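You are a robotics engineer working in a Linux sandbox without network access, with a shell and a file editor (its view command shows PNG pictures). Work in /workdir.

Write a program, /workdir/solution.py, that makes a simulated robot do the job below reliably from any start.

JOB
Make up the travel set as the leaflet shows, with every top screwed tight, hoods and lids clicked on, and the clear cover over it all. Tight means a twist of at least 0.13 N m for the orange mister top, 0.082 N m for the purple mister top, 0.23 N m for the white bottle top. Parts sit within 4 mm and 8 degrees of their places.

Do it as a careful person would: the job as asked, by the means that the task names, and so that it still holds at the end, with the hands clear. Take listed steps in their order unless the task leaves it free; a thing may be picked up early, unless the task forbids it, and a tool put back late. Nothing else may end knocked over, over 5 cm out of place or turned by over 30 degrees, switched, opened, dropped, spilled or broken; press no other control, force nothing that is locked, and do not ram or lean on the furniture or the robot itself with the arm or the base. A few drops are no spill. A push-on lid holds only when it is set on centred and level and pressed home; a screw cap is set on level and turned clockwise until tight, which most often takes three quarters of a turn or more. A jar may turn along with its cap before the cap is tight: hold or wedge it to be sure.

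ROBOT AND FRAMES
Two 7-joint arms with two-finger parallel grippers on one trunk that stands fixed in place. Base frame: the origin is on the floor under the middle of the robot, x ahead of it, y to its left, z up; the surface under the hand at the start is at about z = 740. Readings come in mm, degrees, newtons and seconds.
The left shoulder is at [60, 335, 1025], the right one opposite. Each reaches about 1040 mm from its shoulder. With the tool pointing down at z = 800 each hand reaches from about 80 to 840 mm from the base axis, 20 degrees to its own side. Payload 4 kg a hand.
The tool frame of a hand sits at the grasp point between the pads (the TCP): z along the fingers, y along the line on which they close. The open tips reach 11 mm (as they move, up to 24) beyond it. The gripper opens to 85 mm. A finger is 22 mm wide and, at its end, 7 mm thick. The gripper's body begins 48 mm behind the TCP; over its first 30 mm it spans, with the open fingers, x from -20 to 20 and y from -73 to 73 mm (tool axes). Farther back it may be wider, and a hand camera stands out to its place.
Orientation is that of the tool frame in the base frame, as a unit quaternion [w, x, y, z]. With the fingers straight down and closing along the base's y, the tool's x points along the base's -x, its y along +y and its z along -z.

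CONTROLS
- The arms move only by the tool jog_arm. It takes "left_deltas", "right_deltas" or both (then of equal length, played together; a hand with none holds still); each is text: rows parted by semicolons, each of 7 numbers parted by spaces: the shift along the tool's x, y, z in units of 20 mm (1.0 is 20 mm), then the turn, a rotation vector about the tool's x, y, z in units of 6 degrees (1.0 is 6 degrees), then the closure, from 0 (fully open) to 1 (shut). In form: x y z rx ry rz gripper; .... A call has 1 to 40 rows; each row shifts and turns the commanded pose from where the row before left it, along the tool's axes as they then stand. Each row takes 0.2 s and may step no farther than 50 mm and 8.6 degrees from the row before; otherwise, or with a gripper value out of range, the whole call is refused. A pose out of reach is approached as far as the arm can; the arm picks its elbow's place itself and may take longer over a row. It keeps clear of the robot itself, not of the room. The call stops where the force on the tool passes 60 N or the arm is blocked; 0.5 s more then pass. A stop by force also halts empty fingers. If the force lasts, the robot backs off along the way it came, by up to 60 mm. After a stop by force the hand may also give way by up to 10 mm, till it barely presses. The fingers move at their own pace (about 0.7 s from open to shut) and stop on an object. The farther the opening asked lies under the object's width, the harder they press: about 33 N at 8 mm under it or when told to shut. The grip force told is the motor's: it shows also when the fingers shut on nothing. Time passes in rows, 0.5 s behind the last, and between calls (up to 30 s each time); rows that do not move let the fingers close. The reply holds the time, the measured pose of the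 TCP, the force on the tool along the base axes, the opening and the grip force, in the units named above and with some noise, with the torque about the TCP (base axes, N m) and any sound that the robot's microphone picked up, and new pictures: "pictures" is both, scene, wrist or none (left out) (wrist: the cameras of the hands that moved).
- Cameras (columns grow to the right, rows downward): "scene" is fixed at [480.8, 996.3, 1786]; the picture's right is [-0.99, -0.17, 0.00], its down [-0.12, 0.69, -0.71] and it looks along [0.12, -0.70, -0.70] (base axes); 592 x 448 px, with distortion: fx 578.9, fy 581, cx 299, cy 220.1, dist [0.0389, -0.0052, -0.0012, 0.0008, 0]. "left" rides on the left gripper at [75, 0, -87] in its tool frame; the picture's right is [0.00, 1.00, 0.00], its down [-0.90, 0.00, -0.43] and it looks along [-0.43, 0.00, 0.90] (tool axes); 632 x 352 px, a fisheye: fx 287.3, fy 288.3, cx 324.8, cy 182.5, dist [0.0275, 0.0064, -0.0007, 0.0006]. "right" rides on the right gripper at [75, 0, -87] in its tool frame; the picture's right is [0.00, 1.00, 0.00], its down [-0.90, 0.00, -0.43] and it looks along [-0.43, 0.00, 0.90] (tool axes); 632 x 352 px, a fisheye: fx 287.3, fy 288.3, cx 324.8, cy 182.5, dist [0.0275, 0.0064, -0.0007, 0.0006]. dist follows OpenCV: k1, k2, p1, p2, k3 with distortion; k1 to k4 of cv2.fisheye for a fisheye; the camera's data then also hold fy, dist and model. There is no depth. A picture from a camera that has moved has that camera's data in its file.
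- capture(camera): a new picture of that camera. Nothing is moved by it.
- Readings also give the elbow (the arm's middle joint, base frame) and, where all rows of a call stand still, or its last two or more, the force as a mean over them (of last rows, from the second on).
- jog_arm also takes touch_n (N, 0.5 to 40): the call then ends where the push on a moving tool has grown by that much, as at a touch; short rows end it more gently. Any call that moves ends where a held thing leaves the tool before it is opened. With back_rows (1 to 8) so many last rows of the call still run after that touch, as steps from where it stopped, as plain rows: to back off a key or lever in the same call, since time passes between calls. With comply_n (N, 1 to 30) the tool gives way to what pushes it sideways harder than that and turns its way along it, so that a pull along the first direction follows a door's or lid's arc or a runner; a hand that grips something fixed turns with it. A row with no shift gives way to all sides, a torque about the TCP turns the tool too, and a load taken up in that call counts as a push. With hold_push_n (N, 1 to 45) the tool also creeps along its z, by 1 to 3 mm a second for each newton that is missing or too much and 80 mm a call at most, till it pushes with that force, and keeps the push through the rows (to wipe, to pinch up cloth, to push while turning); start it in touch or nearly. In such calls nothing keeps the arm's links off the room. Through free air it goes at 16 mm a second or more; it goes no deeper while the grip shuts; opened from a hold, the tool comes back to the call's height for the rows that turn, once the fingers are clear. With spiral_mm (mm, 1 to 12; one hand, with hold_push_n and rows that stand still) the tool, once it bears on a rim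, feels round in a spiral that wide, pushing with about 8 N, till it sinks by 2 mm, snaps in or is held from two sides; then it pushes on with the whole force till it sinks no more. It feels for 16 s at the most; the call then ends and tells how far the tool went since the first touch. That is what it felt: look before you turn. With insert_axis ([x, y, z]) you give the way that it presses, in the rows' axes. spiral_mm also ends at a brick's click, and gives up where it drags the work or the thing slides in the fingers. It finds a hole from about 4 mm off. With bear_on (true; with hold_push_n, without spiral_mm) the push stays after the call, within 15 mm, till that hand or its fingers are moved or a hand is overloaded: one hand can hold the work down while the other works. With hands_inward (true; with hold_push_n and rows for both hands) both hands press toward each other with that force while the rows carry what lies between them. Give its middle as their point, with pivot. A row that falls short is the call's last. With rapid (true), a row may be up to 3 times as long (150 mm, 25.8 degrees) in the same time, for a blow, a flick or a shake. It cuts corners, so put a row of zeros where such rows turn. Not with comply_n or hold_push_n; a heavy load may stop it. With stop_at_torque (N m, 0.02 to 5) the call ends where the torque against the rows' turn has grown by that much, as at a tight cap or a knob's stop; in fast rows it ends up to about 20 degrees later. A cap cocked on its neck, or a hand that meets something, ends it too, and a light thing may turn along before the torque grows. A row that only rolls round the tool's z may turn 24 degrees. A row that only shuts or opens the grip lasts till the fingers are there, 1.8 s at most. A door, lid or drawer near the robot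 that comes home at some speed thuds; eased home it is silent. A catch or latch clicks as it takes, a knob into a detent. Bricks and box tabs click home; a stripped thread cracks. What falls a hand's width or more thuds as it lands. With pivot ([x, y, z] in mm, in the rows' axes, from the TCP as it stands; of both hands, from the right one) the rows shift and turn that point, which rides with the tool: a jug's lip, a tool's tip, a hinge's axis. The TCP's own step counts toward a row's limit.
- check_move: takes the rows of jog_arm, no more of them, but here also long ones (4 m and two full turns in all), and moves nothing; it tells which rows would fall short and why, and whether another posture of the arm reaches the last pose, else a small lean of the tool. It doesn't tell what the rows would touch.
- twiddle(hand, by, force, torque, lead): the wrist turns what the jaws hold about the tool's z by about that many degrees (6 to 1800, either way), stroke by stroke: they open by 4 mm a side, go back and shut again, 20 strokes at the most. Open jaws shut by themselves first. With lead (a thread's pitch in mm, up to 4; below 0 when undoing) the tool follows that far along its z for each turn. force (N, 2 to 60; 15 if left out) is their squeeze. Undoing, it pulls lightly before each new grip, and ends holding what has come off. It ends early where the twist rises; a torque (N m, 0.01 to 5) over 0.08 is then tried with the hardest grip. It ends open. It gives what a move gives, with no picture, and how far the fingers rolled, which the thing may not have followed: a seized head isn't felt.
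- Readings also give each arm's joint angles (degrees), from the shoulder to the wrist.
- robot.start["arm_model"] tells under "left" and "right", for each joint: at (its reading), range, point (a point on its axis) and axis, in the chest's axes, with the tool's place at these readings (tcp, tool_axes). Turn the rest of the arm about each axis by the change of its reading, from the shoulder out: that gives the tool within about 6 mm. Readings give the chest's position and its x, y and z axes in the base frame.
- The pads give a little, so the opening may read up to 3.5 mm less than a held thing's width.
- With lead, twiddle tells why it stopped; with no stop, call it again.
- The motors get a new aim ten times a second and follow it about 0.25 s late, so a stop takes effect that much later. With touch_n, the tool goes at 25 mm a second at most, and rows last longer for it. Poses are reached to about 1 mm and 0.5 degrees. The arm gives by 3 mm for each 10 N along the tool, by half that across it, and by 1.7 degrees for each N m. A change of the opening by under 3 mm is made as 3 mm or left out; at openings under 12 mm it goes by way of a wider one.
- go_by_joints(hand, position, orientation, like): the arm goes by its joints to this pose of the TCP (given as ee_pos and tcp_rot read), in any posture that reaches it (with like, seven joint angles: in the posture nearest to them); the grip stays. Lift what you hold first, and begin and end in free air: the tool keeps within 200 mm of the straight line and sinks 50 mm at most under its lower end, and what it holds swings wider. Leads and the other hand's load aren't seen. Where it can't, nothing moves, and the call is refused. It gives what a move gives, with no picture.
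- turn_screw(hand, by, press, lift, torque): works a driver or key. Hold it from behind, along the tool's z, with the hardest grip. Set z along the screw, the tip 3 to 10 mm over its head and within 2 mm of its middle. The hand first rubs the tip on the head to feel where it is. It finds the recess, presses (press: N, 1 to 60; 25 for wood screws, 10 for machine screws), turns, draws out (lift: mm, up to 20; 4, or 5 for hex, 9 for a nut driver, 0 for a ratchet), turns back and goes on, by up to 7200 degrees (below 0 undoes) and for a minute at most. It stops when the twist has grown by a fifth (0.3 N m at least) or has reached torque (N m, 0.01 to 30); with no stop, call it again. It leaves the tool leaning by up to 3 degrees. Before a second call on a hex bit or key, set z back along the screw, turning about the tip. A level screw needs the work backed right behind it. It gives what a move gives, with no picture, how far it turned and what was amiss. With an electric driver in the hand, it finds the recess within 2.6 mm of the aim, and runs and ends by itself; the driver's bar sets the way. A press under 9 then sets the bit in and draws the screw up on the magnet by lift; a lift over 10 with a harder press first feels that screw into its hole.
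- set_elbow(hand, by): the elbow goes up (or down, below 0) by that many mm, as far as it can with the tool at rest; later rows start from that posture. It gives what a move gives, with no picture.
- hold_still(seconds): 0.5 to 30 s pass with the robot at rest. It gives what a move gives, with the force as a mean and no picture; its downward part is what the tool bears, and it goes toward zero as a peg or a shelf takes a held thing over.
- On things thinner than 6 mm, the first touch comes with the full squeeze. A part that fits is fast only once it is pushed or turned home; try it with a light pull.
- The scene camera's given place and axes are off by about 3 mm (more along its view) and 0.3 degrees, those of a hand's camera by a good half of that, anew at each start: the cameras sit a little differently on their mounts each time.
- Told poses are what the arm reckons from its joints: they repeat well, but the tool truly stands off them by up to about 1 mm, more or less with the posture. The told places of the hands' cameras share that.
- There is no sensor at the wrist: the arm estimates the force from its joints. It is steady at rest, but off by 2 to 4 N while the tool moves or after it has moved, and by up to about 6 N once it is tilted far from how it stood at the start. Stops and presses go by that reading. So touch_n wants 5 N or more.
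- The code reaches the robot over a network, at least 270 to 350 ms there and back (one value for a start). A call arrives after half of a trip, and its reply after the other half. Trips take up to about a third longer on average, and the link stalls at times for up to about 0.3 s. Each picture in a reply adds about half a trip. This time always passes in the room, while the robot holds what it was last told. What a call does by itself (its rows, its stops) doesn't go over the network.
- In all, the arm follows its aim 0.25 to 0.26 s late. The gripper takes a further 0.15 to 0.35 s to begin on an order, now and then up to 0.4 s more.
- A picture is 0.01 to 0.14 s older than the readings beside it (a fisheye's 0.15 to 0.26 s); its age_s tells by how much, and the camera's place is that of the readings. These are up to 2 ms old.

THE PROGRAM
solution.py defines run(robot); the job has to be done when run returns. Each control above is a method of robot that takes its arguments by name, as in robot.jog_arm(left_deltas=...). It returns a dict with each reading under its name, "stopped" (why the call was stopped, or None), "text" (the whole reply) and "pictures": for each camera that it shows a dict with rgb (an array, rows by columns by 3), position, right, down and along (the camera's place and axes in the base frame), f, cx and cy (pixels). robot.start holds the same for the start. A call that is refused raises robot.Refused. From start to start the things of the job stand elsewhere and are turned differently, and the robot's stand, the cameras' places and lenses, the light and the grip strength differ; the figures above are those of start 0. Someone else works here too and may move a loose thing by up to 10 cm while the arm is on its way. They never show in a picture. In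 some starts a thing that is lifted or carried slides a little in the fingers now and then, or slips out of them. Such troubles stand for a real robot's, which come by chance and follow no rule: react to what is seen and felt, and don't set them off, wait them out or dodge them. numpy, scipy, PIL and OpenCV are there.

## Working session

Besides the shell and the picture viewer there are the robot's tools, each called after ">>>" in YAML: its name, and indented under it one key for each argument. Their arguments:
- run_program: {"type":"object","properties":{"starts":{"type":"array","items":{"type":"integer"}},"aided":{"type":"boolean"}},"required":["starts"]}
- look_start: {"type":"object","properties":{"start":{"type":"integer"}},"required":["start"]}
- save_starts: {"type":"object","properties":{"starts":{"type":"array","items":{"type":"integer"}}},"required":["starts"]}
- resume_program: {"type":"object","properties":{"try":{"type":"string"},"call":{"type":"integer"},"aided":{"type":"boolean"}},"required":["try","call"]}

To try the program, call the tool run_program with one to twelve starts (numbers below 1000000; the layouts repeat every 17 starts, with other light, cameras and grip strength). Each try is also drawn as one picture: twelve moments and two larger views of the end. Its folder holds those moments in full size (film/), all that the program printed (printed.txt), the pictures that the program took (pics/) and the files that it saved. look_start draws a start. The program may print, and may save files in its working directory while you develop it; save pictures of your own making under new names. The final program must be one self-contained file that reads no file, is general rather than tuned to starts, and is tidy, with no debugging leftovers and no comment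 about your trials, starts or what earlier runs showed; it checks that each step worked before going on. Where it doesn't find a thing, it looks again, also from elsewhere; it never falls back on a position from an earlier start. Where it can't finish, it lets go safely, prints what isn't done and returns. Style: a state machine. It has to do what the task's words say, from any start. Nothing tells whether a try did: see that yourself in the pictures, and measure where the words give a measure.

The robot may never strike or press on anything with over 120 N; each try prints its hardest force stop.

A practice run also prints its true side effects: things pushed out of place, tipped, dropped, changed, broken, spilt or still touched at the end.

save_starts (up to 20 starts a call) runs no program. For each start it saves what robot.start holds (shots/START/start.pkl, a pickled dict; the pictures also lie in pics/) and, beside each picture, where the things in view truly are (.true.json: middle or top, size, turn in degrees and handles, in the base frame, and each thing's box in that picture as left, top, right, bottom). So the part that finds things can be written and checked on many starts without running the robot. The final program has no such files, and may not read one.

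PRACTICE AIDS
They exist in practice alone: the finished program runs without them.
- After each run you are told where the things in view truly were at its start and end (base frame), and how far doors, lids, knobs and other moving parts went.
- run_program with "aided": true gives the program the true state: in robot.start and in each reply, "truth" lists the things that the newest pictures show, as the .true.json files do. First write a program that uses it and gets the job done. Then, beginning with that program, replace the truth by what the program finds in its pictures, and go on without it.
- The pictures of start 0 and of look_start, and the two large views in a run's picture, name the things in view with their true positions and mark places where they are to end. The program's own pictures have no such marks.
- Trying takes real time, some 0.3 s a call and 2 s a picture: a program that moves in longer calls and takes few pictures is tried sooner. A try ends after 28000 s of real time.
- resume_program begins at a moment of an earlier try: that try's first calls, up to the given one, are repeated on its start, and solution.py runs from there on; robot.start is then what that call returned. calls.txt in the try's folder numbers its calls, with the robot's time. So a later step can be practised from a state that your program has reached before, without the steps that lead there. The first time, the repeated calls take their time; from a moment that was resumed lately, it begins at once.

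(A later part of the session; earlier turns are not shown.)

```bash
cd /workdir && cat dev/src/e_arm.py dev/src/f_plan.py
```

```text
# ------------------------------------------------------------------------------------------------ moving

GRIP_DEPTH = 12.0
SHOULDERS = {'left': np.array([60.0, 335.0, 1025.0]), 'right': np.array([60.0, -335.0, 1025.0])}
REACH, FULL_REACH = 712.0, 724.0


def bearing(side, xy):
    return math.degrees(math.atan2(xy[1] - SHOULDERS[side][1], xy[0] - SHOULDERS[side][0]))


@dataclass(frozen=True, eq=False)
class Pose:
    """Where the point between the finger tips is, and the hand's attitude."""
    grip: np.ndarray
    heading: float
    lean: float

    @classmethod
    def of(cls, tcp, axes):
        _, y, z = axes.T
        heading = math.degrees(math.atan2(y[0], -y[1]))
        return cls(tcp + GRIP_DEPTH * z, heading, math.degrees(math.atan2(z @ turn(heading)[:, 0], -z[2])))

    @property
    def axes(self):
        return attitude(self.heading, self.lean)

    @property
    def tcp(self):
        return self.grip - GRIP_DEPTH * self.axes[:, 2]

    @property
    def ahead(self):
        return turn(self.heading)[:, 0]

    def shifted(self, shift):
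        return Pose(self.grip + shift, self.heading, self.lean)

    def over(self, xy):
        return Pose(point(xy, self.grip[2]), self.heading, self.lean)

    def at_height(self, z):
        return Pose(point(self.grip, z), self.heading, self.lean)

    def toward(self, other, share):
        return Pose(self.grip + share * (other.grip - self.grip),
                    self.heading + share * wrap(other.heading - self.heading),
                    self.lean + share * (other.lean - self.lean))

    def arm_line(self, side):
        """From a shoulder to the wrist."""
        return self.tcp - 309.5 * self.axes[:, 2] - SHOULDERS[side]

    def stretch(self, side):
        return np.linalg.norm(self.arm_line(side))

    def within_reach(self, side):
        """The same pose, drawn toward the shoulder as far as need be."""
        x, y, z = self.arm_line(side)
        share = min(1.0, math.sqrt(REACH ** 2 - z ** 2) / math.hypot(x, y))
        return self.shifted((share - 1) * np.array([x, y, 0.0]))


PARKED = {'left': Pose(np.array([400.0, 450.0, 1040.0]), 20, 10),
          'right': Pose(np.array([400.0, -450.0, 1040.0]), -20, 10)}


class Arm:
    """One arm with its gripper and camera. It keeps track of the pose that it was last told."""

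    def __init__(self, robot, side, reading):
        self.robot, self.side, self.reading = robot, side, reading
        self.width = min(85.0, self.opening)
        self.told_tcp, self.told_axes = self.tcp, self.axes
        self.parked, self.sounds = False, []
        self.camera_offset, self.white = np.zeros(3), None

    def read(self, name):
        return np.array(self.reading['%s_%s' % (self.side, name)], float)

    @property
    def tcp(self):
        return self.read('ee_pos')

    @property
    def axes(self):
        return Rotation.from_quat(np.roll(self.read('tcp_rot'), -1)).as_matrix()

    @property
    def pose(self):
        return Pose.of(self.tcp, self.axes)

    @property
    def told(self):
        return Pose.of(self.told_tcp, self.told_axes)

    @property
    def opening(self):
        return float(self.read('opening'))

    @property
    def push(self):
        return self.read('wrist_force')[2]

    @property
    def holding(self):
        return self.opening > self.width + 1.8

    def twist(self, xy):
        """The torque on the hand about a vertical line, in N m."""
        return (self.read('moment') + np.cross(self.tcp - point(xy, 0), self.read('wrist_force')) / 1000)[2]

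    def heard(self, *sounds):
        return any(sound in text for text in self.sounds for sound in sounds)

    def resync(self, share=1.0):
        """Takes the measured pose for the told one, so that the next move makes up for the difference."""
        error = Rotation.from_matrix(self.axes @ self.told_axes.T).as_rotvec()
        self.told_tcp = self.told_tcp + share * (self.tcp - self.told_tcp)
        self.told_axes = Rotation.from_rotvec(share * error).as_matrix() @ self.told_axes

    def _note(self, reply):
        self.reading.clear()
        self.reading.update(reply)
        self.sounds += [text for text in reply['text'].splitlines() if text.startswith('heard')]

    def move(self, *stages, pace=35.0, swing=7.5, rest=0, **options):
        """Goes through stages, each a pose or an opening. Returns whether a touch, if allowed for, ended the move."""
        self.parked = False
        rows = []
        for stage in stages:
            if isinstance(stage, Pose):
                start = self.told
                angle = math.hypot(wrap(stage.heading - start.heading), stage.lean - start.lean)
                count = max(1, math.ceil(max(np.linalg.norm(stage.grip - start.grip) / pace, angle / swing)))
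                rows += [self._row(start.toward(stage, (i + 1) / count)) for i in range(count)]
            else:
                self.width = min(85.0, max(0.0, stage))
                rows.append(self._row())
        rows += [self._row()] * rest
        for first in range(0, len(rows), 40):
            self._note(self.robot.jog_arm(**{self.side + '_deltas': '; '.join(rows[first:first + 40])}, **options))
            stopped = self.reading['stopped']
            if stopped or 'out of reach' in self.reading['text']:
                self.resync()
                if stopped and options.keys() & {'touch_n', 'spiral_mm'} and 'held thing left' not in stopped:
                    return True
                raise Trouble('the %s arm stopped: %s' % (self.side, stopped or 'out of reach'))
        return False

    def _row(self, pose=None):
        row = np.zeros(6)
        if pose is not None:
            row[:3] = self.told_axes.T @ (pose.tcp - self.told_tcp) / 20
            row[3:] = Rotation.from_matrix(self.told_axes.T @ pose.axes).as_rotvec(degrees=True) / 6
            self.told_tcp, self.told_axes = pose.tcp, pose.axes
        return ' '.join('%.5f' % value for value in (*row, 1 - self.width / 85))

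    def line_up(self, pose, tolerance, spot=(0.0, 0.0, GRIP_DEPTH)):
        """Comes down to a pose again and again, till a spot (tool frame) is where it should be, seen from above."""
        for _ in range(6):
            self.move(pose.shifted(8 * UP), pose, pace=8)
            if apart(self.tcp + self.axes @ spot, pose.tcp + pose.axes @ spot) < tolerance:
                return
            self.resync(0.75)

    def rise(self):
        """Goes straight up out of the work, and on to the height at which nothing is in the way."""
        self.resync()
        if self.told.grip[2] < TRAVEL_HEIGHT - 5:
            heights = np.arange(self.told.grip[2], TRAVEL_HEIGHT, 30)[1:]
            self.move(*(self.told.at_height(z).within_reach(self.side) for z in (*heights, TRAVEL_HEIGHT)))

    def travel(self, pose):
        """A long move of the empty hand through free air, into a posture that suits the work."""
        self.rise()
        self.parked = False
        pose = pose.within_reach(self.side)
        first_joint = (1 if self.side == 'right' else -1) * bearing(self.side, pose.grip) - 35
        self._note(self.robot.go_by_joints(
            hand=self.side, position=pose.tcp.tolist(), like=[first_joint, 40, -60, 100, 70, 45, -60],
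            orientation=np.roll(Rotation.from_matrix(pose.axes).as_quat(), 1).tolist()))
        self.resync()
        if self.reading['stopped']:
            raise Trouble('the %s arm stopped: %s' % (self.side, self.reading['stopped']))

    def park(self):
        if not self.parked:
            self.travel(PARKED[self.side])
            self.parked = True

    def look(self, *stages):
        """Takes a picture, at rest at the end of a move."""
        self.move(*stages, rest=2, pictures='wrist')
        pictures = self.reading.get('pictures') or {}
        if self.side not in pictures:
            pictures = self.robot.capture(camera=self.side)['pictures']
        return View(pictures[self.side], self.tcp, self.axes, self.opening, self.camera_offset, self.white)

    def calibrate(self, views):
        """Learns the camera's true place and its colour cast from some views, and gives them back corrected."""
        self.camera_offset, self.white = camera_offset(views), np.median([view.table for view in views], 0)
        return [View(view.picture, view.tcp, view.tool, view.opening, self.camera_offset, self.white) for view in views]


class Load:
    """A part as it sits in a hand, in the tool's frame."""

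    def __init__(self, part, tcp, axes):
        self.kind = part.kind
        self.foot, self.axis = axes.T @ (part.centre() - tcp), axes.T @ part.axis
        self.yaw = part.yaw - Pose.of(tcp, axes).heading

    def at(self, tcp, axes):
        foot = tcp + axes @ self.foot
        return Thing(self.kind, foot[:2], foot[2], self.yaw + Pose.of(tcp, axes).heading, tuple(axes @ self.axis))

    def pose(self, xy, foot, heading):
        """The hand's pose that holds the part upright at a place."""
        lean = math.degrees(math.atan2(self.axis[0], -self.axis[2]))
        return Pose(point(xy, foot) - attitude(heading, lean) @ (self.foot - (0, 0, GRIP_DEPTH)), heading, lean)

    def underside(self, tail):
        """Points (tool frame) of the part's underside, and of what hangs from it."""
        if self.kind is COVER:
            points = np.vstack([rectangle(310, width, 0, 12)[0] for width in range(14, 135, 24)]) @ turn(self.yaw).T
        else:
            points = np.vstack([circle(self.kind.radius * share, 0, 12)[0] for share in (0.4, 1)] + [circle(3, -tail, 4)[0]])
        pose = self.pose((0, 0), 0, 0)
        return (points - pose.tcp) @ pose.axes


# ---------------------------------------------------------------------------------------------- planning

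@dataclass(frozen=True)
class Grasp:
    """How a kind of thing is held: height of the grip over its foot, its width there, and the hand's leans."""
    height: float
    width: float
    leans: tuple = (37, 30, 44, 23, 14, 5)
    squeeze: float = 9.0
    tail: float = 0.0

    @property
    def wide(self):
        return self.width + 13

    @property
    def loose(self):
        return self.width + 7


GRASPS = {MISTER: Grasp(60, 33), CAP: Grasp(19, 27), POT: Grasp(28.5, 42.6, (25, 32, 18, 8)),
          LID: Grasp(17, 45, (25, 32, 39, 15, 5)), FUNNEL: Grasp(52, 11, (25, 32, 18, 8)),
          DROPPER: Grasp(70, 14, (18, 24, 30)), SPATULA: Grasp(68, 16, (18, 24, 30)),
          COVER: Grasp(131, 15.5, (50, 44, 56), 12),
          **dict.fromkeys((GREEN, YELLOW, PINK), Grasp(55, 36)),
          **dict.fromkeys((ORANGE_TOP, PURPLE_TOP), Grasp(17.5, 24, tail=68)),
          **dict.fromkeys((ORANGE_HOOD, PURPLE_HOOD), Grasp(19, 22, squeeze=5))}
# The hand that holds a bottle in its well does so with the very tips, this far short of the bottle's axis.
HOLD_BACK = 4.0


@dataclass(frozen=True)
class Step:
    """A part and its well. Heights of its foot: on the rim, set in, and fastened by a twist (N m) or a click."""
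    kind: object
    well: int
    rim: float
    seat: float
    home: float = None
    twist: float = None

    def __str__(self):
        return self.kind.name + ('' if self.well is None else ' at well %d' % (self.well + 1))


STEPS = (*(Step(kind, well, PLATE, 748) for well, kind in enumerate((MISTER, MISTER, GREEN, YELLOW, PINK))),
         Step(ORANGE_TOP, 0, 838, 828, 824.5, 0.13), Step(PURPLE_TOP, 1, 838, 828, 824.5, 0.082),
         Step(ORANGE_HOOD, 0, 862.5, 843, 842), Step(PURPLE_HOOD, 1, 862.5, 843, 842),
         *(Step(CAP, well, 834, 825, 821, 0.23) for well in (2, 3, 4)),
         *(Step(POT, well, PLATE, 758) for well in (5, 6)), *(Step(LID, well, 788, 782, 779) for well in (5, 6)),
         Step(FUNNEL, 7, PLATE, 758), Step(DROPPER, 8, PLATE, 748), Step(SPATULA, 9, PLATE, 748),
         Step(COVER, None, PLATE, 761))


def hand_at(pose, opening):
    return pose.tcp + hand_points(round(opening)) @ pose.axes.T


def clearance(points, things, floor=TABLE):
    """The least distance of some points from the table and the things on it."""
    points = points[points[:, 2] < 900]
    gaps = [25.0, points[:, 2].min(initial=900) - floor]
    for thing in things:
        near = points[np.abs(points[:, :2] - thing.xy).max(1) < (175 if isinstance(thing.kind, Fixture) else 50)]
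        gaps.append(thing.distance(near).min(initial=25))
    return min(gaps)


def around(xy, things):
    """The things other than the part that stands at a place."""
    return [thing for thing in things if apart(thing.xy, xy) > 8 or thing.kind in (CASE, RACK)]


def rate(side, pose, opening, things, rise):
    """How good a pose is to work in. It is less than 0 if the hand doesn't fit or can't rise from there."""
    spare = min(REACH - pose.stretch(side), FULL_REACH - pose.shifted(rise * UP).stretch(side))
    if spare < 0:
        return spare
    points = hand_at(pose, opening)
    least = clearance(points, things) - 1
    if least < 0:
        return least
    beside = [thing for thing in things if thing.distance(point(pose.grip, TABLE)) > 0]
    aside = wrap(pose.heading - bearing(side, pose.grip))
    return min(clearance(points, beside, 0), 12) + 4 * min(spare / 120, 1) + 3 * math.cos(math.radians(aside)) ** 3


def best_pose(side, thing, lean, opening, things):
    """The best pose of a hand on a standing thing, with its rating."""
    grasp = GRASPS[thing.kind]
    grip = point(thing.xy, thing.foot + grasp.height)
    headings = bearing(side, grip) + np.arange(-72, 73, 8)
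    if thing.kind in (SPATULA, COVER):
        square = thing.yaw + (90 if thing.kind is SPATULA else 0)
        headings = [bearing(side, grip) + wrap(square - bearing(side, grip), 180)]
    rise = (1005 - grip[2]) if thing.kind is COVER else 60 + 0.6 * grasp.tail
    others = around(thing.xy, things)
    poses = [Pose(grip, heading, lean) for heading in headings]
    return max(((rate(side, pose, opening, others, rise), pose) for pose in poses), key=lambda entry: entry[0])


def plan_transfer(part, goal, things):
    """Chooses the hand, and its poses for taking a part and for leaving it as the goal stands. None if there is none."""
    grasp, plans = GRASPS[part.kind], []
    things = [thing for thing in things if thing is not part]
    for side in HANDS:
        for rank, lean in enumerate(grasp.leans):
            first, take = best_pose(side, part, lean, grasp.wide, things)
            second, leave = best_pose(side, goal, lean, grasp.loose, things) if first >= 0 else (-1, None)
            if second >= 0:
                plans.append((min(first, second) + 0.3 * max(first, second) - 1.5 * rank, side, take, leave))
    return max(plans, key=lambda plan: plan[0])[1:] if plans else None


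def free_spots(part, things):
    """The part, imagined at the roomiest free places of the table's front, the best first."""
    spots = []
    for x in range(545, 680, 15):
        for y in range(-300, 301, 30):
            for yaw in ((0, -45, -90) if part.kind is COVER else (part.yaw,)):
                spot = Thing(part.kind, np.array([x, y], float), TABLE, yaw)
                outline = np.vstack(spot.hulls())
                room = min([outline[:, 0].min() - 490] + [thing.distance(outline).min() for thing in things
                                                          if thing is not part])
                if room > 12:
                    spots.append((min(room, 50) - 0.03 * apart(spot.xy, part.xy), spot))
    return [spot for _, spot in sorted(spots, key=lambda entry: -entry[0])]


def clear_height(start, end, opening, things, load=None, margin=10):
    """The lowest height, from that of the end on, at which the hand and its load (tool frame) get from start to end."""
    shares = np.linspace(0, 1, 2 + int(apart(start.grip, end.grip) / 15 + abs(wrap(end.heading - start.heading)) / 8))
    height = end.grip[2]
    for pose in (start.toward(end, share) for share in shares):
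        while height < 1020:
            level = pose.at_height(height)
            points = [hand_at(level, opening)] + ([] if load is None else [level.tcp + load @ level.axes.T])
            if clearance(np.vstack(points), things) >= margin:
                break
            height += 3
    return height


def plan_screwing(top, case, things):
    """Chooses the hand that turns a top and the ends of its stroke, and the other hand's pose on the bottle."""
    grasp, plans = GRASPS[top.kind], []
    others = around(top.xy, things)
    across = wrap(case.yaw + 90, 180)
    for side, away in (('left', 1), ('right', -1)):
        holds = [Pose(point(top.xy, 795), across + away * angle, 70) for angle in range(20, -11, -5)]
        holds = [pose.shifted(-HOLD_BACK * pose.ahead) for pose in holds]
        hold = next((pose for pose in holds if clearance(hand_at(pose, 45), others) > 4), None)
        if hold is None:
            continue
        other_hand = cKDTree(hand_at(hold, 36))
        for lean in (40, 46, 52, 58):
            stroke = []
            for heading in np.sort(hold.heading - away * np.arange(68, 121, 2.5))[::-1]:
                pose = Pose(point(top.xy, top.foot + grasp.height), heading, lean)
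                points = hand_at(pose.shifted(-4 * UP), grasp.loose)
                fits = (pose.shifted(20 * UP).stretch(side) < REACH and clearance(points, others) > 4
                        and other_hand.query(points, distance_upper_bound=20)[0].min() > 8)
                stroke = stroke + [pose] if fits else []
                if len(stroke) > 4:
                    plans.append((len(stroke) - 0.1 * lean, side, stroke[0], stroke[-1], hold))
    if not plans:
        raise Trouble('the hands have no room to screw on the ' + top.kind.name)
    return max(plans, key=lambda plan: plan[0])[1:]
```

```bash
cd /workdir && cat dev/src/g_job.py dev/shim.py dev/mk.py
```

```text
# ----------------------------------------------------------------------------------------------- the job

# Where the cameras go to see the whole table, and how that round is varied (shift, heading) when it is made again.
SURVEY = {'right': ((560, -330), (560, -100), (730, -100), (730, -330)),
          'left': ((560, 370), (560, 120), (730, 120), (730, 370))}
SURVEY_VARIANTS = (((0, 0), 0), ((25, 60), 12), ((-25, -60), -12))
# Where a part is tried (ahead, aside) when it stays on the rim.
PROBES = [(0.0, 0.0)] + [radius * turn(360 * (i + 0.5 * ring) / count)[:2, 0]
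                         for ring, (radius, count) in enumerate(((0.9, 6), (1.8, 10))) for i in range(count)]
TRIES = 5


class Job:
    """The state machine. Each state is a method that returns the next one."""

    def __init__(self, robot):
        self.robot = robot
        reading = dict(robot.start)
        self.arms = {side: Arm(robot, side, reading) for side in HANDS}
        self.table = Table()
        self.todo = list(STEPS)
        self.surveys = self.failures = 0
        self.arm = self.part = self.load = self.take = self.leave = self.target = None
        self.spot = None
        self.fastening = False

    @property
    def step(self):
        return self.todo[0]

    @property
    def grasp(self):
        return GRASPS[self.step.kind]

    @property
    def carried(self):
        return self.load.at(self.arm.tcp, self.arm.axes)

    def other(self, arm):
        return self.arms['left' if arm.side == 'right' else 'right']

    def run(self):
        state = self.survey
        while state:
            try:
                state = state()
            except (Trouble, self.robot.Refused) as trouble:
                print('%s: %s' % (state.__name__, trouble))
                self.failures += 1
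                state = self.recover if self.failures < TRIES else self.give_up if self.failures < TRIES + 3 else None
        print('Not done: ' + ', '.join(map(str, self.todo)) if self.todo else 'The travel set is made up.')

    # Finding and taking a part.

    def survey(self):
        shift, heading = SURVEY_VARIANTS[self.surveys % len(SURVEY_VARIANTS)]
        self.surveys += 1
        views = []
        for side, places in SURVEY.items():
            arm = self.arms[side]
            self.other(arm).park()
            camera = attitude(heading, 25) @ (75, 0, -87 - GRIP_DEPTH)
            poses = [Pose(point(np.add(xy, shift), 1040) - camera, heading, 25).within_reach(side) for xy in places]
            arm.travel(poses[0].at_height(TRAVEL_HEIGHT))
            seen = [arm.look(85, pose) for pose in poses]
            views += arm.calibrate(seen) if arm.white is None else seen
        self.table.read(views, [step.kind for step in self.todo[self.fastening:]])
        return self.fasten if self.fastening else self.choose

    def choose(self):
        step, things = self.step, self.table.things()
        goal = Thing(step.kind, self.table.well(step.well), step.seat, self.table.case.yaw)
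        parts = sorted((part for part in self.table.loose if part.kind is step.kind), key=lambda part: apart(part.xy, goal.xy))
        if not parts:
            raise Trouble('no %s is to be seen' % step.kind.name)
        for self.part in parts:
            plan, self.spot = plan_transfer(self.part, goal, things), None
            if plan:
                break
        else:
            # No one grip serves both ends, so the part is set down on the way and taken anew.
            others = self.table.things(self.part)
            for self.spot in free_spots(self.part, things)[:40] if step.kind.foot == TABLE else ():
                plan = plan_transfer(self.spot, goal, others) and plan_transfer(self.part, self.spot, things)
                if plan:
                    break
            else:
                raise Trouble('no hand has room or reach for the ' + step.kind.name)
        side, self.take, self.leave = plan
        self.arm = self.arms[side]
        return self.approach

    def approach(self):
        arm, part = self.arm, self.part
        self.other(arm).park()
        arm.travel(self.take.at_height(TRAVEL_HEIGHT))
        view = arm.look(self.grasp.wide)
        if not self.failures and self.table.disturbed(view):
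            raise Trouble('something has been moved')
        before = Thing(part.kind, part.xy, part.foot, part.yaw)
        self.table.locate(arm.look(self.take.at_height(part.top[2] + 24).within_reach(arm.side)), part)
        if apart(before.xy, part.xy) > 5:
            return self.choose
        self.take = Pose(point(part.xy, self.take.grip[2]), self.take.heading + part.yaw - before.yaw, self.take.lean)
        return self.grip

    def grip(self):
        arm, grasp = self.arm, self.grasp
        arm.line_up(self.take.at_height(self.part.top[2] + 20), 1.2)
        if arm.move(self.take, pace=5, touch_n=8):
            raise Trouble('the hand touched something on its way down')
        arm.move(grasp.width - grasp.squeeze, rest=1)
        if not arm.holding or abs(arm.opening - grasp.width) > 3:
            raise Trouble('the fingers did not close on the ' + self.part.kind.name)
        pose = arm.pose
        self.part.xy = pose.grip[:2] + pose.ahead[:2] * ((self.part.xy - pose.grip[:2]) @ pose.ahead[:2])
        self.load = Load(self.part, arm.tcp, arm.axes)
        self.table.loose.remove(self.part)
        return self.set_down if self.spot else self.aim

    # Bringing it to its place.

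    def carry(self, pose):
        """Lifts the load just clear of what is on the way, and brings it to a pose."""
        arm = self.arm
        arm.resync()
        start = arm.told
        height = clear_height(start, pose, arm.opening, self.table.things(), self.load.underside(self.grasp.tail))
        height = max(height, start.grip[2])
        way = [start.toward(pose, share).at_height(height) for share in np.linspace(0, 1, 5)]
        way[1:-1] = [between.within_reach(arm.side) for between in way[1:-1]]
        arm.move(start.at_height(min(height, start.grip[2] + 30)), pace=10)
        arm.move(*way, pose, pace=22, swing=5)

    def set_down(self):
        """Stands the load on a free place of the table."""
        arm, spot = self.arm, self.spot
        heading = spot.yaw - self.load.yaw if spot.kind is COVER else self.leave.heading
        heading = self.leave.heading + wrap(heading - self.leave.heading, 180)
        self.carry(self.load.pose(spot.xy, TABLE + 15 + self.grasp.tail, heading))
        arm.move(self.load.pose(spot.xy, TABLE - 3, heading), pace=2.5, touch_n=6)
        part = self.carried
        self.let_go()
        self.table.loose.append(Thing(part.kind, part.xy, TABLE, part.yaw))
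        return self.choose

    def aim(self):
        """Looks at the load and at its place in one picture, from a little way back."""
        arm, step, grasp, table = self.arm, self.step, self.grasp, self.table
        over = self.load.pose(table.well(step.well), step.rim + grasp.tail + 6, self.leave.heading)
        back = 0
        if step.kind is not COVER:
            drop = over.grip[2] + 122 - step.rim
            back = min(step.kind.radius, 20) + 4 + drop * max(0.12, step.kind.radius / 115)
        pose = over.shifted(-back * over.ahead)
        pose = pose.at_height(clear_height(pose, over, arm.opening, table.things(), self.load.underside(grasp.tail), 5))
        self.carry(pose)
        view = arm.look()
        self.measure_load(view)
        view = view.without([self.carried])
        table.refine_case(view)
        self.target = table.well(step.well)
        if apart(self.target, over.grip) > 12:
            return self.aim
        if table.in_well(step.well):
            below, support = fit_part(view, table.in_well(step.well)[-1], (0.5, 0.5, 0.5, 2, 2, 0), (4, 3, 2, 1.5))
            if support < 0.25:
                raise Trouble('the %s is not in its well' % below.kind.name)
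            self.target = below.top[:2]
        if step.kind in (COVER, SPATULA):
            heading = self.leave.heading + wrap(table.case.yaw - self.load.yaw - self.leave.heading, 180)
            self.leave = Pose(self.leave.grip, heading, self.leave.lean)
        return self.insert

    def measure_load(self, view):
        if not self.arm.holding:
            raise Trouble('the %s has left the fingers' % self.step.kind.name)
        part, support = fit_part(view, self.carried, (1.5, 0.3, 0.5, 0.2, 1.0, 1.0),
                                 heading=self.arm.pose.heading, pivot=self.grasp.height)
        if support > 0.3:
            self.load = Load(part, view.tcp, view.tool)

    def insert(self):
        """Lowers the load into its place, and feels about for it if it stays on the rim."""
        arm, step, load = self.arm, self.step, self.load
        heading = self.leave.heading
        arm.sounds.clear()
        above = load.pose(self.target, step.rim + 3, heading)
        arm.line_up(above.at_height(arm.told.grip[2]), 1.0, load.foot)
        if arm.told.grip[2] > above.grip[2] + 12 and arm.move(above, pace=5, touch_n=7):
            raise Trouble('the %s touched something on its way down' % step.kind.name)
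        for probe in PROBES:
            xy = self.target + turn(heading)[:2, :2] @ probe
            arm.line_up(load.pose(xy, step.rim + 2.5, heading), 0.35, load.foot)
            bottom = arm.told.shifted((step.seat - 3 - self.carried.foot) * UP)
            arm.move(bottom, pace=2.5, touch_n=6)
            if step.seat + 2.5 < self.carried.foot < step.rim - 3:
                arm.move(bottom.shifted(-8 * UP), pace=2.5, touch_n=9)
            if self.carried.foot < step.seat + 2.5:
                return self.press if step.home and not step.twist else self.release
            arm.move(arm.told.shifted(6 * UP), pace=6)
        raise Trouble('the %s does not go in' % step.kind.name)

    def push_home(self, limit, slipped):
        """Pushes down in small steps till something clicks, the force has reached a limit, or slipped() holds."""
        arm, start = self.arm, self.arm.told
        for depth in range(3, 70, 3):
            if arm.heard('snap', 'click') or arm.push > limit or slipped():
                break
            arm.move(start.shifted(-depth * (UP + 0.15 * start.ahead)), rest=2)
        arm.move(start, pace=8)

    def press(self):
        self.push_home(28, lambda: self.carried.foot < self.step.home - 3)
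        return self.release

    def let_go(self):
        self.arm.resync()
        self.arm.move(self.grasp.loose, rest=1)
        self.load = None
        self.arm.move(self.arm.told.shifted(30 * UP), pace=10)

    def release(self):
        step, table = self.step, self.table
        self.let_go()
        self.part = Thing(step.kind, table.well(step.well), step.seat, table.case.yaw)
        table.placed.append((step.well, self.part))
        self.fastening = True
        return self.check if step.home is None or self.arm.heard('snap', 'click') else self.fasten

    # Making it fast.

    def fasten(self):
        if self.step.twist:
            return self.screw
        return self.check if self.step.home is None else self.press_with_tips

    def press_with_tips(self):
        step, part = self.step, self.part
        _, pose = best_pose(self.arm.side, part, 25, 0, self.table.things())
        arm = self.arm
        arm.travel(pose.at_height(TRAVEL_HEIGHT))
        view = arm.look(self.grasp.wide, pose.at_height(part.top[2] + 30))
        seen, _ = fit_part(view, part, (3, 3, 1, 1, 1, 0), (8, 5, 3, 2))
        pose = pose.over(seen.top).shifted(4.8 * pose.ahead)
        arm.move(0)
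        arm.line_up(pose.at_height(part.top[2] + 24), 0.8)
        arm.sounds.clear()
        arm.move(pose.at_height(part.top[2] + 8), pace=2.5, touch_n=6)
        self.push_home(52, lambda: arm.pose.grip[2] < part.top[2] + 6)
        arm.move(arm.told.shifted(15 * UP), self.grasp.wide)
        if not arm.heard('snap', 'click'):
            raise Trouble('the %s has not clicked on' % step.kind.name)
        return self.check

    def screw(self):
        """One hand holds the bottle and feels the twist, the other turns the top stroke by stroke."""
        step, grasp, table, top = self.step, self.grasp, self.table, self.part
        side, first, last, hold = plan_screwing(top, table.case, table.things())
        self.arm = arm = self.arms[side]
        holder = self.other(arm)
        entry = first.toward(last, np.clip((first.heading - hold.heading - math.copysign(95, first.heading - hold.heading))
                                           / (first.heading - last.heading), 0, 1))
        holder.park()
        arm.travel(entry.at_height(1000).shifted(-200 * entry.ahead))
        self.hold_bottle(holder, hold)

        arm.move(grasp.wide, entry.at_height(TRAVEL_HEIGHT).within_reach(side))
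        view = arm.look(entry.at_height(top.top[2] + 22).within_reach(side))
        seen, support = fit_part(view, top, (3, 3, 1, 0.5, 0.5, 0), (8, 5, 3, 2))
        if support < 0.25:
            raise Trouble('the %s is not on its bottle' % step.kind.name)
        entry, first, last = (pose.over(seen.centre(10)) for pose in (entry, first, last))
        arm.resync()
        if arm.move(grasp.loose, entry, pace=5, touch_n=8):
            raise Trouble('the hand touched something on its way down')

        turned = 0.0
        while turned < 800:
            sunk = (step.seat - step.home) * min(1.0, turned / 450) * UP
            arm.move(grasp.loose, first.shifted(-sunk))
            idle = holder.twist(top.xy)
            if np.linalg.norm(arm.pose.grip - arm.told.grip) > 1.2:
                arm.resync()
            arm.move(first.shifted(-sunk), grasp.width - (grasp.squeeze if step.kind is CAP else 5),
                     first.shifted(-sunk - 3 * UP), last.shifted(-sunk - 4 * UP), swing=5, rest=3)
            if not (arm.holding and holder.holding):
                raise Trouble('the %s or its bottle has left the fingers' % step.kind.name)
            twist = idle - holder.twist(top.xy)
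            turned += first.heading - last.heading
            if twist > step.twist + 0.15:
                break
        arm.move(last.shifted(-sunk), grasp.loose, entry)
        arm.rise()
        arm.move(arm.told.shifted(-150 * entry.ahead + 40 * UP))
        holder.move(45, rest=1)
        holder.rise()
        holder.park()
        if turned >= 800:
            raise Trouble('the %s does not get tight' % step.kind.name)
        return self.check

    def hold_bottle(self, holder, hold):
        table = self.table
        bottle = table.in_well(self.step.well)[0]
        holder.travel(hold.at_height(TRAVEL_HEIGHT).shifted(-60 * hold.ahead))
        before = bottle.xy
        table.refine_case(holder.look(85, hold.at_height(900).shifted(-40 * hold.ahead)))
        if apart(before, bottle.xy) > 10:
            raise Trouble('the case has been moved')
        hold = hold.shifted(point(bottle.xy - before, 0))
        width = GRASPS[bottle.kind].width
        holder.move(width + 9)
        holder.line_up(hold.at_height(885), 0.8)
        if holder.move(hold, pace=5, touch_n=8):
            raise Trouble('the hand touched something on its way down')
        holder.move(width - 9, rest=1)
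        if not holder.holding:
            raise Trouble('the fingers did not close on the ' + bottle.kind.name)

    def check(self):
        """Makes sure by a look from above that the part stands in its place."""
        arm, step, part = self.arm, self.step, self.part
        part.foot = step.home or step.seat
        pose = Pose(point(part.xy, max(part.top[2] + 30, 900)), bearing(arm.side, part.xy), 37)
        if step.kind is COVER:
            pose = arm.told.at_height(930)
        arm.rise()
        view = arm.look(pose.within_reach(arm.side).at_height(TRAVEL_HEIGHT), self.grasp.wide + 10, pose.within_reach(arm.side))
        self.table.refine_case(view)
        seen, support = fit_part(view, part, (2, 2, 0.5, 1, 1, 3), (5, 3, 2, 1.5), pivot=part.kind.height)
        if support < 0.25 or apart(seen.top, part.xy) > 5:
            raise Trouble('the %s does not stand in its place' % step.kind.name)
        print('done:', step)
        self.todo.pop(0)
        self.failures, self.fastening = 0, False
        self.table.refuted.clear()
        return self.choose if self.todo else self.finish

    # Ending.

    def recover(self):
        if self.load and self.arm.holding:
            return self.set_down if self.spot else self.aim
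        self.load = None
        self.clear_hands()
        return self.survey

    def clear_hands(self):
        for arm in sorted(self.arms.values(), key=lambda arm: -arm.pose.grip[2]):
            if not arm.parked:
                arm.resync()
                arm.move(arm.opening + 7 if arm.holding else max(arm.opening, arm.width), rest=1)
                arm.park()

    def give_up(self):
        if self.load and self.arm.holding:
            self.spot = free_spots(self.part, self.table.things())[0]
            self.set_down()
        return self.finish

    def finish(self):
        self.clear_hands()


def run(robot):
    Job(robot).run()


# ======== DEV SHIM ========
import pickle, base64, zlib, time, traceback
np.set_printoptions(suppress=True, precision=2, linewidth=220)
KINDS = {k.name: k for k in (MISTER, GREEN, YELLOW, PINK, ORANGE_TOP, PURPLE_TOP, ORANGE_HOOD, PURPLE_HOOD, CAP, POT, LID, FUNNEL, DROPPER, SPATULA, CASE, RACK, COVER)}
LOG = []; META = {}; CALL = [0]; JOB = [None]
def log(*a):
    LOG.append('%4d ' % CALL[0] + ' '.join(str(x) for x in a))
def T(t): return '%s(%.1f,%.1f,%.1f y%.1f ax%.1f,%.1f)' % (t.kind.name[:9], *t.xy, t.foot, t.yaw, *np.degrees(t.axis[:2]))
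class Spy:
    def __init__(s, r): s.r = r; s.start = r.start; s.Refused = r.Refused; s.truth = r.start.get('truth')
    def __getattr__(s, n):
        f = getattr(s.r, n)
        def g(**k):
            CALL[0] += 1; r = f(**k)
            if r.get('truth'): s.truth = r['truth']
            notes = [l[:140] for l in r['text'].split('\n') if l and not l.startswith(('left_', 'right_', 'chest', 'time_s', 'left joints', 'right joints', 'truth', 'picture'))]
            h = k.get('hand') or k.get('camera') or ('left' if 'left_deltas' in k else 'right'); o = 'left' if h == 'right' else 'right'
            ax = Rotation.from_quat(np.roll(r[h + '_tcp_rot'], -1)).as_matrix(); p = Pose.of(np.array(r[h + '_ee_pos']), ax)
            log('  .', n[:3], h[0], '%.0fs' % r['time_s'], p.grip, 'h%.1f l%.1f r%.1f' % (p.heading, p.lean, np.degrees(ax[2, 1])), 'F', r[h + '_wrist_force'], 'o', r[h + '_opening'], r[h + '_grip_force'],
                'J', np.round(r[h + '_joint angles']).astype(int) if n[0] == 'g' else '', {x: k[x] for x in k if x in ('touch_n', 'spiral_mm')} or '', notes or '')
            return r
        return g
_look = Arm.look
def look(self, *a):
    v = _look(self, *a); v.call = CALL[0]
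    META[CALL[0]] = (self.side, {k: x for k, x in v.picture.items() if k != 'rgb'}, v.tcp, v.tool, v.opening, self.camera_offset, self.white)
    tr = self.robot.truth
    if tr and JOB[0].todo:
        key = JOB[0].step.kind.name.split()[-1] if JOB[0].step.kind is not MISTER else 'mister bottle'
        log('    truth', '; '.join('%s %s y%d t%d %s' % (t['name'][:13], [int(x) for x in t['centre'][:2]], t['yaw'], t['tilt'], [int(x) for x in t['foot_top_z']]) for t in tr if (key in t['name'] or t['name'] == 'travel case' or t['tilt'] > 3)))
    return v
Arm.look = look
_fp = fit_part
def fit_part(view, part, freedom, *a, **k):
    r, s = _fp(view, part, freedom, *a, **k); log('    fit', T(part), '->', T(r), 'top', r.top, 's%.2f' % s)
    META.setdefault('fits', []).append((view.call, part.kind.name, part.xy, part.foot, part.yaw, part.axis, freedom, a, k, (r.xy, r.foot, r.yaw, r.axis), s)); return r, s
_fc = fit_case
def fit_case(views, case, *a):
    r, s = _fc(views, case, *a); log('    case', T(r), 's%.2f' % s); return r, s
_tw = Arm.twist
def twist(self, xy):
    t = _tw(self, xy); log('    twist %.2f' % t, self.read('wrist_force'), self.opening); return t
Arm.twist = twist
class Pk(pickle.Pickler):
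    def persistent_id(s, o): return o.name if isinstance(o, (Kind, Fixture)) else None
def dump(j):
    th = lambda t: (t.kind.name, t.xy.tolist(), float(t.foot), float(t.yaw))
    return dict(case=th(j.table.case), rack=th(j.table.rack), loose=[th(t) for t in j.table.loose], placed=[(w, th(t)) for w, t in j.table.placed], todo=len(j.todo), fastening=j.fastening, side=j.arm and j.arm.side,
                arms={s: (a.camera_offset.tolist(), a.white.tolist(), a.width, a.parked) for s, a in j.arms.items()})
def restore(j, d):
    th = lambda t: Thing(KINDS[t[0]], np.array(t[1]), t[2], t[3])
    j.table.case, j.table.rack = th(d['case']), th(d['rack']); j.table.loose = [th(t) for t in d['loose']]; j.table.placed = [(w, th(t)) for w, t in d['placed']]
    j.todo = list(STEPS[-d['todo']:]); j.surveys = 1; j.fastening = d['fastening']; j.arm = j.arms.get(d['side'])
    if j.fastening: j.part = j.table.placed[-1][1]
    for s, (o, w, width, parked) in d['arms'].items():
        a = j.arms[s]; a.camera_offset, a.white, a.width, a.parked = np.array(o), np.array(w), width, parked
class Halt(Exception): pass
def traced(name):
    f = getattr(Job, name)
    def g(self):
        if name in ('choose', 'fasten'):
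            META.setdefault('states', {})[CALL[0]] = dump(self)
            if name == 'choose' and len(STEPS) - len(self.todo) >= STOP: raise Halt()
        log('==', name, self.todo and self.step)
        try: r = f(self)
        except (Trouble, self.robot.Refused) as e:
            log('!! TROUBLE', name, e)
            if ONE_TROUBLE and name not in ('approach', 'choose'): raise Halt()
            raise
        if name == 'survey': log('    world', [T(t) for t in self.table.things()], [a.camera_offset for a in self.arms.values()])
        if name == 'choose': log('    plan', self.arm.side, T(self.part), 'take %.0f leave %.0f lean %.0f' % (self.take.heading, self.leave.heading, self.take.lean), self.spot and T(self.spot))
        return r
    g.__name__ = name; setattr(Job, name, g)
for n in 'survey choose approach grip set_down aim insert press release fasten press_with_tips screw check recover give_up finish'.split():
    if hasattr(Job, n): traced(n)
def print(*a): log('PRINT', *a)
def run(robot):
    import builtins
    j = JOB[0] = Job(Spy(robot)); t0 = time.process_time()
    if STATE:
        CALL[0] = STATE[0]; restore(j, STATE[1]); real = j.survey
        def first():
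            j.survey = real; return j.fasten if j.fastening else j.choose
        j.survey = first
    try: j.run()
    except Halt: pass
    except Exception: log('!! CRASH', traceback.format_exc())
    open('log.txt', 'w').write('\n'.join(LOG) + '\n'); pickle.dump(META, open('meta.pkl', 'wb'))
    builtins.print('left', len(j.todo), 'cpu %.0f' % (time.process_time() - t0), *[l[:600 if 'CRASH' in l else 130] for l in LOG if '!!' in l][:6], sep=' | ')
"""python dev/mk.py [stop=N] [one=1] [from=RUN:CALL] [extra=file] | final"""
import sys, glob, pickle
a = dict(x.split('=') for x in sys.argv[1:] if '=' in x)
src = ''.join(open(f).read() for f in sorted(glob.glob('/workdir/dev/src/[a-y]_*.py')))
if 'final' not in sys.argv:
    state = None
    if 'from' in a:
        run, call = a['from'].split(':'); st = pickle.load(open(glob.glob('/workdir/runs/' + run + '*/meta.pkl')[0], 'rb'))['states']
        state = (int(call), st[int(call)])
    if 'extra' in a: src += '\n' + open('/workdir/dev/' + a['extra']).read()
    src += '\nSTOP = %s; ONE_TROUBLE = %s; STATE = %r\n' % (a.get('stop', 99), a.get('one', 0), state) + open('/workdir/dev/shim.py').read()
open('/workdir/solution.py', 'w').write(src); compile(src, 's', 'exec')
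```

```bash
cd /workdir && ls runs | tail -5; sed -n '/== fasten/,$p' runs/029_start0/log.txt | cut -c1-200 | head -120
```

```text
025_start9
026_start0
027_start0
028_start9
029_start0
 159 == fasten orange mister top at well 1
 159 == screw orange mister top at well 1
 160   . jog r 363s [779.53 148.97 950.46] h33.9 l37.3 r-0.1 F [2.1, 0.4, -1.0] o 31.4 0.0 J   
 161   . go_ r 366s [ 707.18  -37.23 1000.02] h68.9 l57.9 r0.3 F [2.8, -1.5, -2.0] o 31.4 0.0 J [ -27   84 -105   78   69   50   21]  
 162   . go_ l 373s [721.55 177.69 949.9 ] h-25.8 l70.0 r-0.0 F [3.0, -1.1, -0.2] o 59.1 0.0 J [-22  46 -37 117  14 -40  21]  
 163   . jog l 375s [739.7  169.59 899.68] h-26.4 l69.9 r0.0 F [4.0, -0.2, -0.8] o 85.1 0.0 J   
 163     truth travel case [735, 34] y-96 t0 [740, 770]; orange mister [779, 149] y-88 t0 [760, 866]; purple mister [796, -192] y-114 t0 [750, 856]
 163     case case(734.4,34.1,740.0 y-96.0 ax0.0,0.0) s0.90
 164   . jog l 377s [739.71 169.6  900.  ] h-26.3 l70.0 r0.1 F [4.0, -0.1, -0.8] o 41.9 0.0 J   
 165   . jog l 379s [774.2  151.29 884.88] h-26.4 l69.9 r0.0 F [2.2, -0.3, -0.7] o 41.9 0.1 J   
 166   . jog l 384s [774.41 152.2  794.7 ] h-26.3 l70.0 r0.1 F [2.6, 0.1, -0.3] o 41.9 0.0 J  {'touch_n': 8} 
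 167   . jog l 385s [774.41 152.3  795.2 ] h-26.3 l70.0 r0.1 F [2.6, 0.2, -0.2] o 31.7 25.7 J   
 168   . jog r 388s [779.62 149.   950.83] h68.9 l57.9 r-0.3 F [1.0, -0.1, -0.2] o 37.3 0.1 J   
 169   . jog r 391s [778.92 150.9  888.83] h68.9 l57.9 r-0.3 F [0.9, -0.9, -0.7] o 37.3 0.1 J   
 169     truth travel case [735, 34] y-96 t0 [740, 770]; orange mister [779, 150] y-88 t0 [760, 866]; purple mister [796, -192] y-114 t0 [750, 856]
 169     fit orange mi(777.8,150.2,828.0 y-96.1 ax0.0,0.0) -> orange mi(779.9,149.0,827.9 y-96.1 ax0.0,-0.2) top [779.94 148.84 865.92] s0.77
 170   . jog r 394s [779.6  149.01 844.69] h68.8 l58.2 r0.2 F [0.1, -1.2, -1.0] o 31.4 0.0 J  {'touch_n': 8} 
 171   . jog r 396s [779.52 148.12 845.58] h79.3 l58.2 r0.3 F [2.3, -1.9, -1.0] o 31.4 0.1 J   
 171     twist -0.23 [ 2.6  0.8 -1.2] 31.7
 172   . jog r 401s [779.02 149.01 845.11] h41.9 l58.4 r0.2 F [-1.6, -0.5, 1.8] o 24.4 19.2 J   
 172     twist -0.02 [ 4.3 -0.9 -0.9] 31.7
 173   . jog r 405s [779.85 148.65 844.61] h79.4 l58.4 r-0.2 F [2.2, -0.8, -2.4] o 31.7 0.2 J   
 173     twist -0.07 [ 2.7 -1.  -1.4] 31.7
 174   . jog r 409s [779.59 148.97 844.04] h42.0 l58.5 r-0.2 F [-0.7, -1.9, 1.4] o 24.1 19.6 J   
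 174     twist -0.23 [ 5.1  1.2 -1.3] 31.7
 175   . jog r 413s [779.82 149.15 844.03] h79.2 l58.5 r0.1 F [2.4, -1.2, -1.5] o 31.4 0.0 J   
 175     twist -0.47 [ 2.7  1.  -1.4] 31.7
 176   . jog r 418s [780.09 148.75 843.81] h42.0 l58.4 r-0.2 F [-1.3, -0.5, 0.4] o 24.4 19.0 J   
 176     twist -0.00 [ 6.1 -0.1 -1.6] 31.7
 177   . jog r 421s [779.41 149.65 843.63] h79.4 l58.5 r0.2 F [0.7, -1.7, -1.3] o 31.7 0.1 J   
 177     twist -0.18 [ 3.6 -0.2 -1. ] 31.7
 178   . jog r 426s [779.83 148.9  844.6 ] h42.1 l57.8 r0.1 F [-1.9, -0.6, 1.7] o 24.1 19.5 J   
 178     twist -0.14 [ 6.3  0.4 -1.3] 31.7
 179   . jog r 429s [781.35 148.08 845.  ] h79.6 l57.8 r0.2 F [2.5, -1.0, -0.9] o 31.4 0.0 J   
 179     twist -0.04 [ 2.1 -1.2  0.2] 31.7
 180   . jog r 433s [779.79 148.6  843.75] h41.8 l58.1 r-0.1 F [0.4, -0.3, 0.2] o 24.1 19.4 J   
 180     twist -0.18 [ 4.3 -1.3 -1.1] 31.7
 181   . jog r 436s [779.99 149.47 843.19] h79.1 l57.7 r-0.3 F [1.1, -1.4, -0.1] o 31.4 0.0 J   
 181     twist -0.21 [ 2.4 -0.5 -0.5] 31.7
 182   . jog r 441s [780.19 149.6  843.45] h41.8 l58.1 r-0.1 F [-0.9, -0.5, 3.5] o 24.1 18.7 J   
 182     twist -0.22 [ 4.5  0.8 -1.5] 31.7
 183   . jog r 444s [779.53 149.2  843.76] h79.1 l58.1 r-0.0 F [2.6, -0.7, -1.5] o 31.4 0.0 J   
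 183     twist -0.29 [ 2.7  0.3 -1.2] 31.7
 184   . jog r 448s [780.   149.17 843.44] h41.8 l58.0 r0.1 F [-0.4, -1.4, 1.5] o 24.1 18.9 J   
 184     twist -0.16 [ 4.7 -0.2 -1.2] 31.7
 185   . jog r 452s [779.29 149.56 842.98] h79.2 l57.7 r-0.1 F [2.2, -0.5, 0.1] o 31.4 0.0 J   
 185     twist -0.35 [ 2.8 -0.2 -0.5] 31.7
 186   . jog r 456s [780.2  149.16 842.54] h41.6 l58.0 r-0.1 F [-0.1, -1.8, 1.1] o 24.4 19.1 J   
 186     twist -0.41 [ 4.7 -0.2 -1.5] 31.7
 187   . jog r 458s [780.   150.27 842.7 ] h79.2 l57.7 r-0.0 F [2.6, -1.2, -1.1] o 31.4 0.1 J   
 187     twist -0.36 [ 2.9  0.1 -1.2] 31.7
 188   . jog r 463s [780.27 148.84 842.79] h42.0 l58.3 r-0.2 F [-3.1, -0.3, 2.5] o 24.1 19.2 J   
 188     twist -0.15 [ 5.9 -0.7 -1.6] 31.7
 189   . jog r 466s [780.66 148.92 843.36] h79.4 l58.1 r-0.1 F [2.7, -2.5, 0.8] o 31.4 0.1 J   
 189     twist -0.09 [ 3.2 -0.9 -1. ] 31.7
 190   . jog r 470s [780.1  149.51 842.68] h41.7 l58.2 r-0.3 F [-1.9, -0.2, 3.5] o 24.4 18.8 J   
 190     twist 0.14 [ 6.  -0.3 -1.8] 31.7
 191   . jog r 474s [781.27 147.92 842.76] h79.5 l58.1 r0.1 F [0.5, -0.5, -1.5] o 31.7 0.2 J   
 191     twist -0.14 [ 2.6 -0.1 -1.1] 31.7
 192   . jog r 478s [779.68 148.9  841.85] h41.9 l58.0 r-0.1 F [0.4, -0.9, 1.6] o 24.1 18.8 J   
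 192     twist -0.18 [ 4.8  1.  -1.2] 31.7
 193   . jog r 481s [779.96 148.88 842.41] h79.3 l57.8 r-0.3 F [1.6, -1.9, -1.8] o 31.4 0.0 J   
 193     twist -0.09 [ 3.  -0.4 -1.7] 31.7
 194   . jog r 486s [779.54 149.35 841.96] h42.3 l58.1 r0.0 F [1.5, -1.2, 2.2] o 24.4 19.1 J   
 194     twist -0.43 [ 5.2  0.9 -1.8] 31.7
 195   . jog r 488s [780.31 149.47 846.34] h68.6 l58.0 r0.0 F [1.7, -1.2, 0.0] o 31.7 0.0 J   
 196   . jog r 491s [779.4  149.28 948.24] h68.6 l58.0 r-0.1 F [1.8, -2.2, -0.5] o 31.7 0.1 J   
 197   . jog r 493s [725.52   9.19 988.87] h68.6 l58.1 r-0.1 F [2.9, -0.1, -1.5] o 31.7 0.0 J   
 198   . jog l 495s [774.3  151.9  795.39] h-26.3 l69.9 r0.1 F [2.5, 0.6, -1.1] o 44.9 0.1 J   
 199   . jog l 497s [773.8  151.9  949.89] h-26.3 l69.9 r0.1 F [3.1, -0.1, -1.6] o 44.9 0.0 J   
 200   . go_ l 504s [ 399.67  449.39 1040.58] h20.0 l10.0 r0.1 F [1.8, 1.6, -0.5] o 44.9 0.0 J [-93  19 -92 104  24  68 -25]  
 200 == check orange mister top at well 1
 201   . jog r 507s [778.1  150.88 899.74] h34.2 l37.2 r-0.0 F [0.0, 0.5, -1.1] o 47.5 0.1 J   
 201     truth travel case [736, 34] y-96 t0 [740, 770]; orange mister [779, 150] y-177 t0 [756, 862]; purple mister [796, -192] y-114 t0 [750, 856]
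 201     case case(735.7,34.0,740.0 y-96.1 ax0.0,0.0) s0.90
 201     fit orange mi(779.3,150.0,824.5 y-96.1 ax0.0,0.0) -> orange mi(778.7,149.4,824.5 y-96.1 ax0.4,0.4) top [778.98 149.66 862.49] s0.80
 201 PRINT done: orange mister top at well 1
 201 == choose purple mister top at well 2
 201     plan right purple mi(795.6,-191.3,818.0 y-114.0 ax0.0,0.0) take 11 leave 31 lean 37 None
 201 == approach purple mister top at well 2
 202   . jog r 509s [777.69 150.75 949.73] h34.1 l37.1 r0.0 F [1.8, 0.9, -2.0] o 47.5 0.1 J   
 203   . go_ r 512s [ 795.48 -191.97  950.62] h11.3 l37.0 r-0.1 F [1.4, 0.5, -1.9] o 47.5 0.0 J [-10  47 -41  75  52  36 -34]  
 204   . jog r 514s [ 795.47 -191.3   950.7 ] h11.1 l36.9 r-0.0 F [1.2, 0.6, -2.0] o 37.6 0.0 J   
 204     truth travel case [736, 34] y-96 t0 [740, 770]; orange mister [779, 150] y-177 t0 [756, 862]; purple mister [796, -192] y-114 t0 [750, 856]
 205   . jog r 516s [ 795.47 -190.82  879.31] h10.9 l36.9 r-0.1 F [0.5, 1.0, -1.7] o 37.6 0.0 J   
 205     truth travel case [736, 34] y-96 t0 [740, 770]; orange mister [779, 150] y-177 t0 [756, 862]; purple mister [796, -192] y-114 t0 [750, 856]
 205     fit purple mi(795.6,-193.3,818.0 y-114.0 ax0.0,0.0) -> purple mi(795.9,-192.8,818.0 y-114.0 ax0.0,-0.0) top [ 795.86 -192.84  856.01] s0.70
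 205 == grip purple mister top at well 2
 206   . jog r 518s [ 796.27 -192.42  874.51] h10.9 l36.9 r-0.1 F [0.8, 1.2, -0.5] o 37.6 0.1 J   
 207   . jog r 521s [ 796.28 -192.75  834.9 ] h10.8 l36.9 r-0.0 F [-1.3, 1.2, 0.5] o 37.6 0.4 J  {'touch_n': 8} 
 208   . jog r 523s [ 796.09 -192.02  835.72] h10.9 l37.0 r-0.1 F [-0.5, 2.0, 2.3] o 24.1 28.6 J   
 208 == aim purple mister top at well 2
 209   . jog r 526s [ 795.78 -192.3   865.4 ] h10.9 l36.9 r0.4 F [-1.1, 1.4, -1.3] o 24.1 27.8 J   
 210   . jog r 530s [737.58  69.86 928.08] h30.7 l36.7 r0.0 F [2.2, 1.1, -0.5] o 24.1 27.7 J   
 211   . jog r 532s [737.7   69.64 928.59] h30.6 l36.8 r0.2 F [2.3, 1.2, -0.2] o 24.1 27.9 J   
 211     truth travel case [736, 34] y-96 t0 [740, 770]; orange mister [779, 150] y-177 t0 [756, 862]; purple mister [737, 69] y-95 t0 [843, 949]
 211     fit purple mi(737.4,69.3,910.9 y-94.3 ax0.0,0.3) -> purple mi(737.3,68.9,910.9 y-94.3 ax0.2,0.4) top [737.45  69.19 948.89] s0.74
 211     case case(736.0,33.8,740.0 y-96.2 ax0.0,0.0) s0.94
 211     fit mister bo(773.3,90.1,748.0 y-95.9 ax0.0,0.0) -> mister bo(773.3,90.0,747.9 y-95.9 ax-0.1,-0.5) top [773.14  89.18 837.91] s0.57
 211 == insert purple mister top at well 2
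 212   . jog r 534s [773.77  89.63 928.23] h30.6 l37.1 r0.4 F [0.6, 0.6, -1.3] o 24.1 28.2 J   
 213   . jog r 538s [773.16  89.55 856.04] h30.6 l37.2 r0.3 F [0.7, -1.1, 0.3] o 24.1 28.0 J  {'touch_n': 7} 
 214   . jog r 540s [773.56  89.55 856.34] h30.6 l37.2 r0.3 F [0.9, -0.2, -1.7] o 24.1 27.9 J   
 215   . jog r 542s [773.76  89.75 845.54] h30.6 l37.2 r0.3 F [-0.3, -0.8, 3.0] o 24.1 27.7 J  {'touch_n': 6} 
 215 == release purple mister top at well 2
 216   . jog r 543s [773.76  89.95 842.44] h30.6 l37.2 r0.3 F [1.7, 0.0, -1.4] o 31.4 0.0 J   
 217   . jog r 545s [773.24  89.03 872.45] h30.7 l37.3 r-0.2 F [1.2, 0.7, -2.1] o 31.4 0.0 J   
 217 == fasten purple mister top at well 2
 217 == screw purple mister top at well 2
 218   . jog r 546s [773.53  89.64 949.61] h30.5 l36.9 r0.2 F [0.4, -0.2, -2.6] o 31.4 0.0 J   
 219   . go_ r 551s [ 735.11 -106.55 1000.1 ] h78.5 l51.9 r0.2 F [2.2, -0.7, 0.0] o 31.4 0.0 J [ -24   82 -108   56   57   72   46]  
 220   . go_ l 558s [711.43 107.66 949.91] h-16.1 l70.1 r0.3 F [4.0, 0.0, -0.6] o 44.9 0.0 J [ 25  39   6 118  -4 -47  -3]  
 221   . jog l 560s [731.63 103.12 900.22] h-16.5 l70.1 r-0.3 F [3.0, -0.5, -1.1] o 84.8 0.1 J   
 221     truth travel case [736, 33] y-96 t0 [740, 770]; orange mister [780, 149] y-177 t0 [756, 862]; purple mister [774, 89] y-95 t0 [760, 866]
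 221     case case(735.8,33.5,740.0 y-96.2 ax0.0,0.0) s0.86
 222   . jog l 562s [731.53 103.02 900.42] h-16.5 l70.1 r-0.3 F [3.0, -0.6, -1.1] o 41.9 0.0 J   
 223   . jog l 565s [769.63  91.42 885.12] h-16.5 l70.1 r-0.3 F [3.7, -0.5, -0.8] o 41.9 0.0 J   
 224   . jog l 569s [769.22  91.3  795.62] h-16.5 l70.1 r-0.2 F [3.4, 0.1, -0.8] o 41.9 0.0 J  {'touch_n': 8} 
 225   . jog l 571s [768.93  91.52 795.42] h-16.5 l70.1 r-0.3 F [3.3, 0.1, -0.7] o 31.7 28.7 J   
 226   . jog r 573s [771.67  90.46 950.08] h79.1 l51.8 r-0.2 F [1.5, -1.6, -0.1] o 37.3 0.0 J   
```

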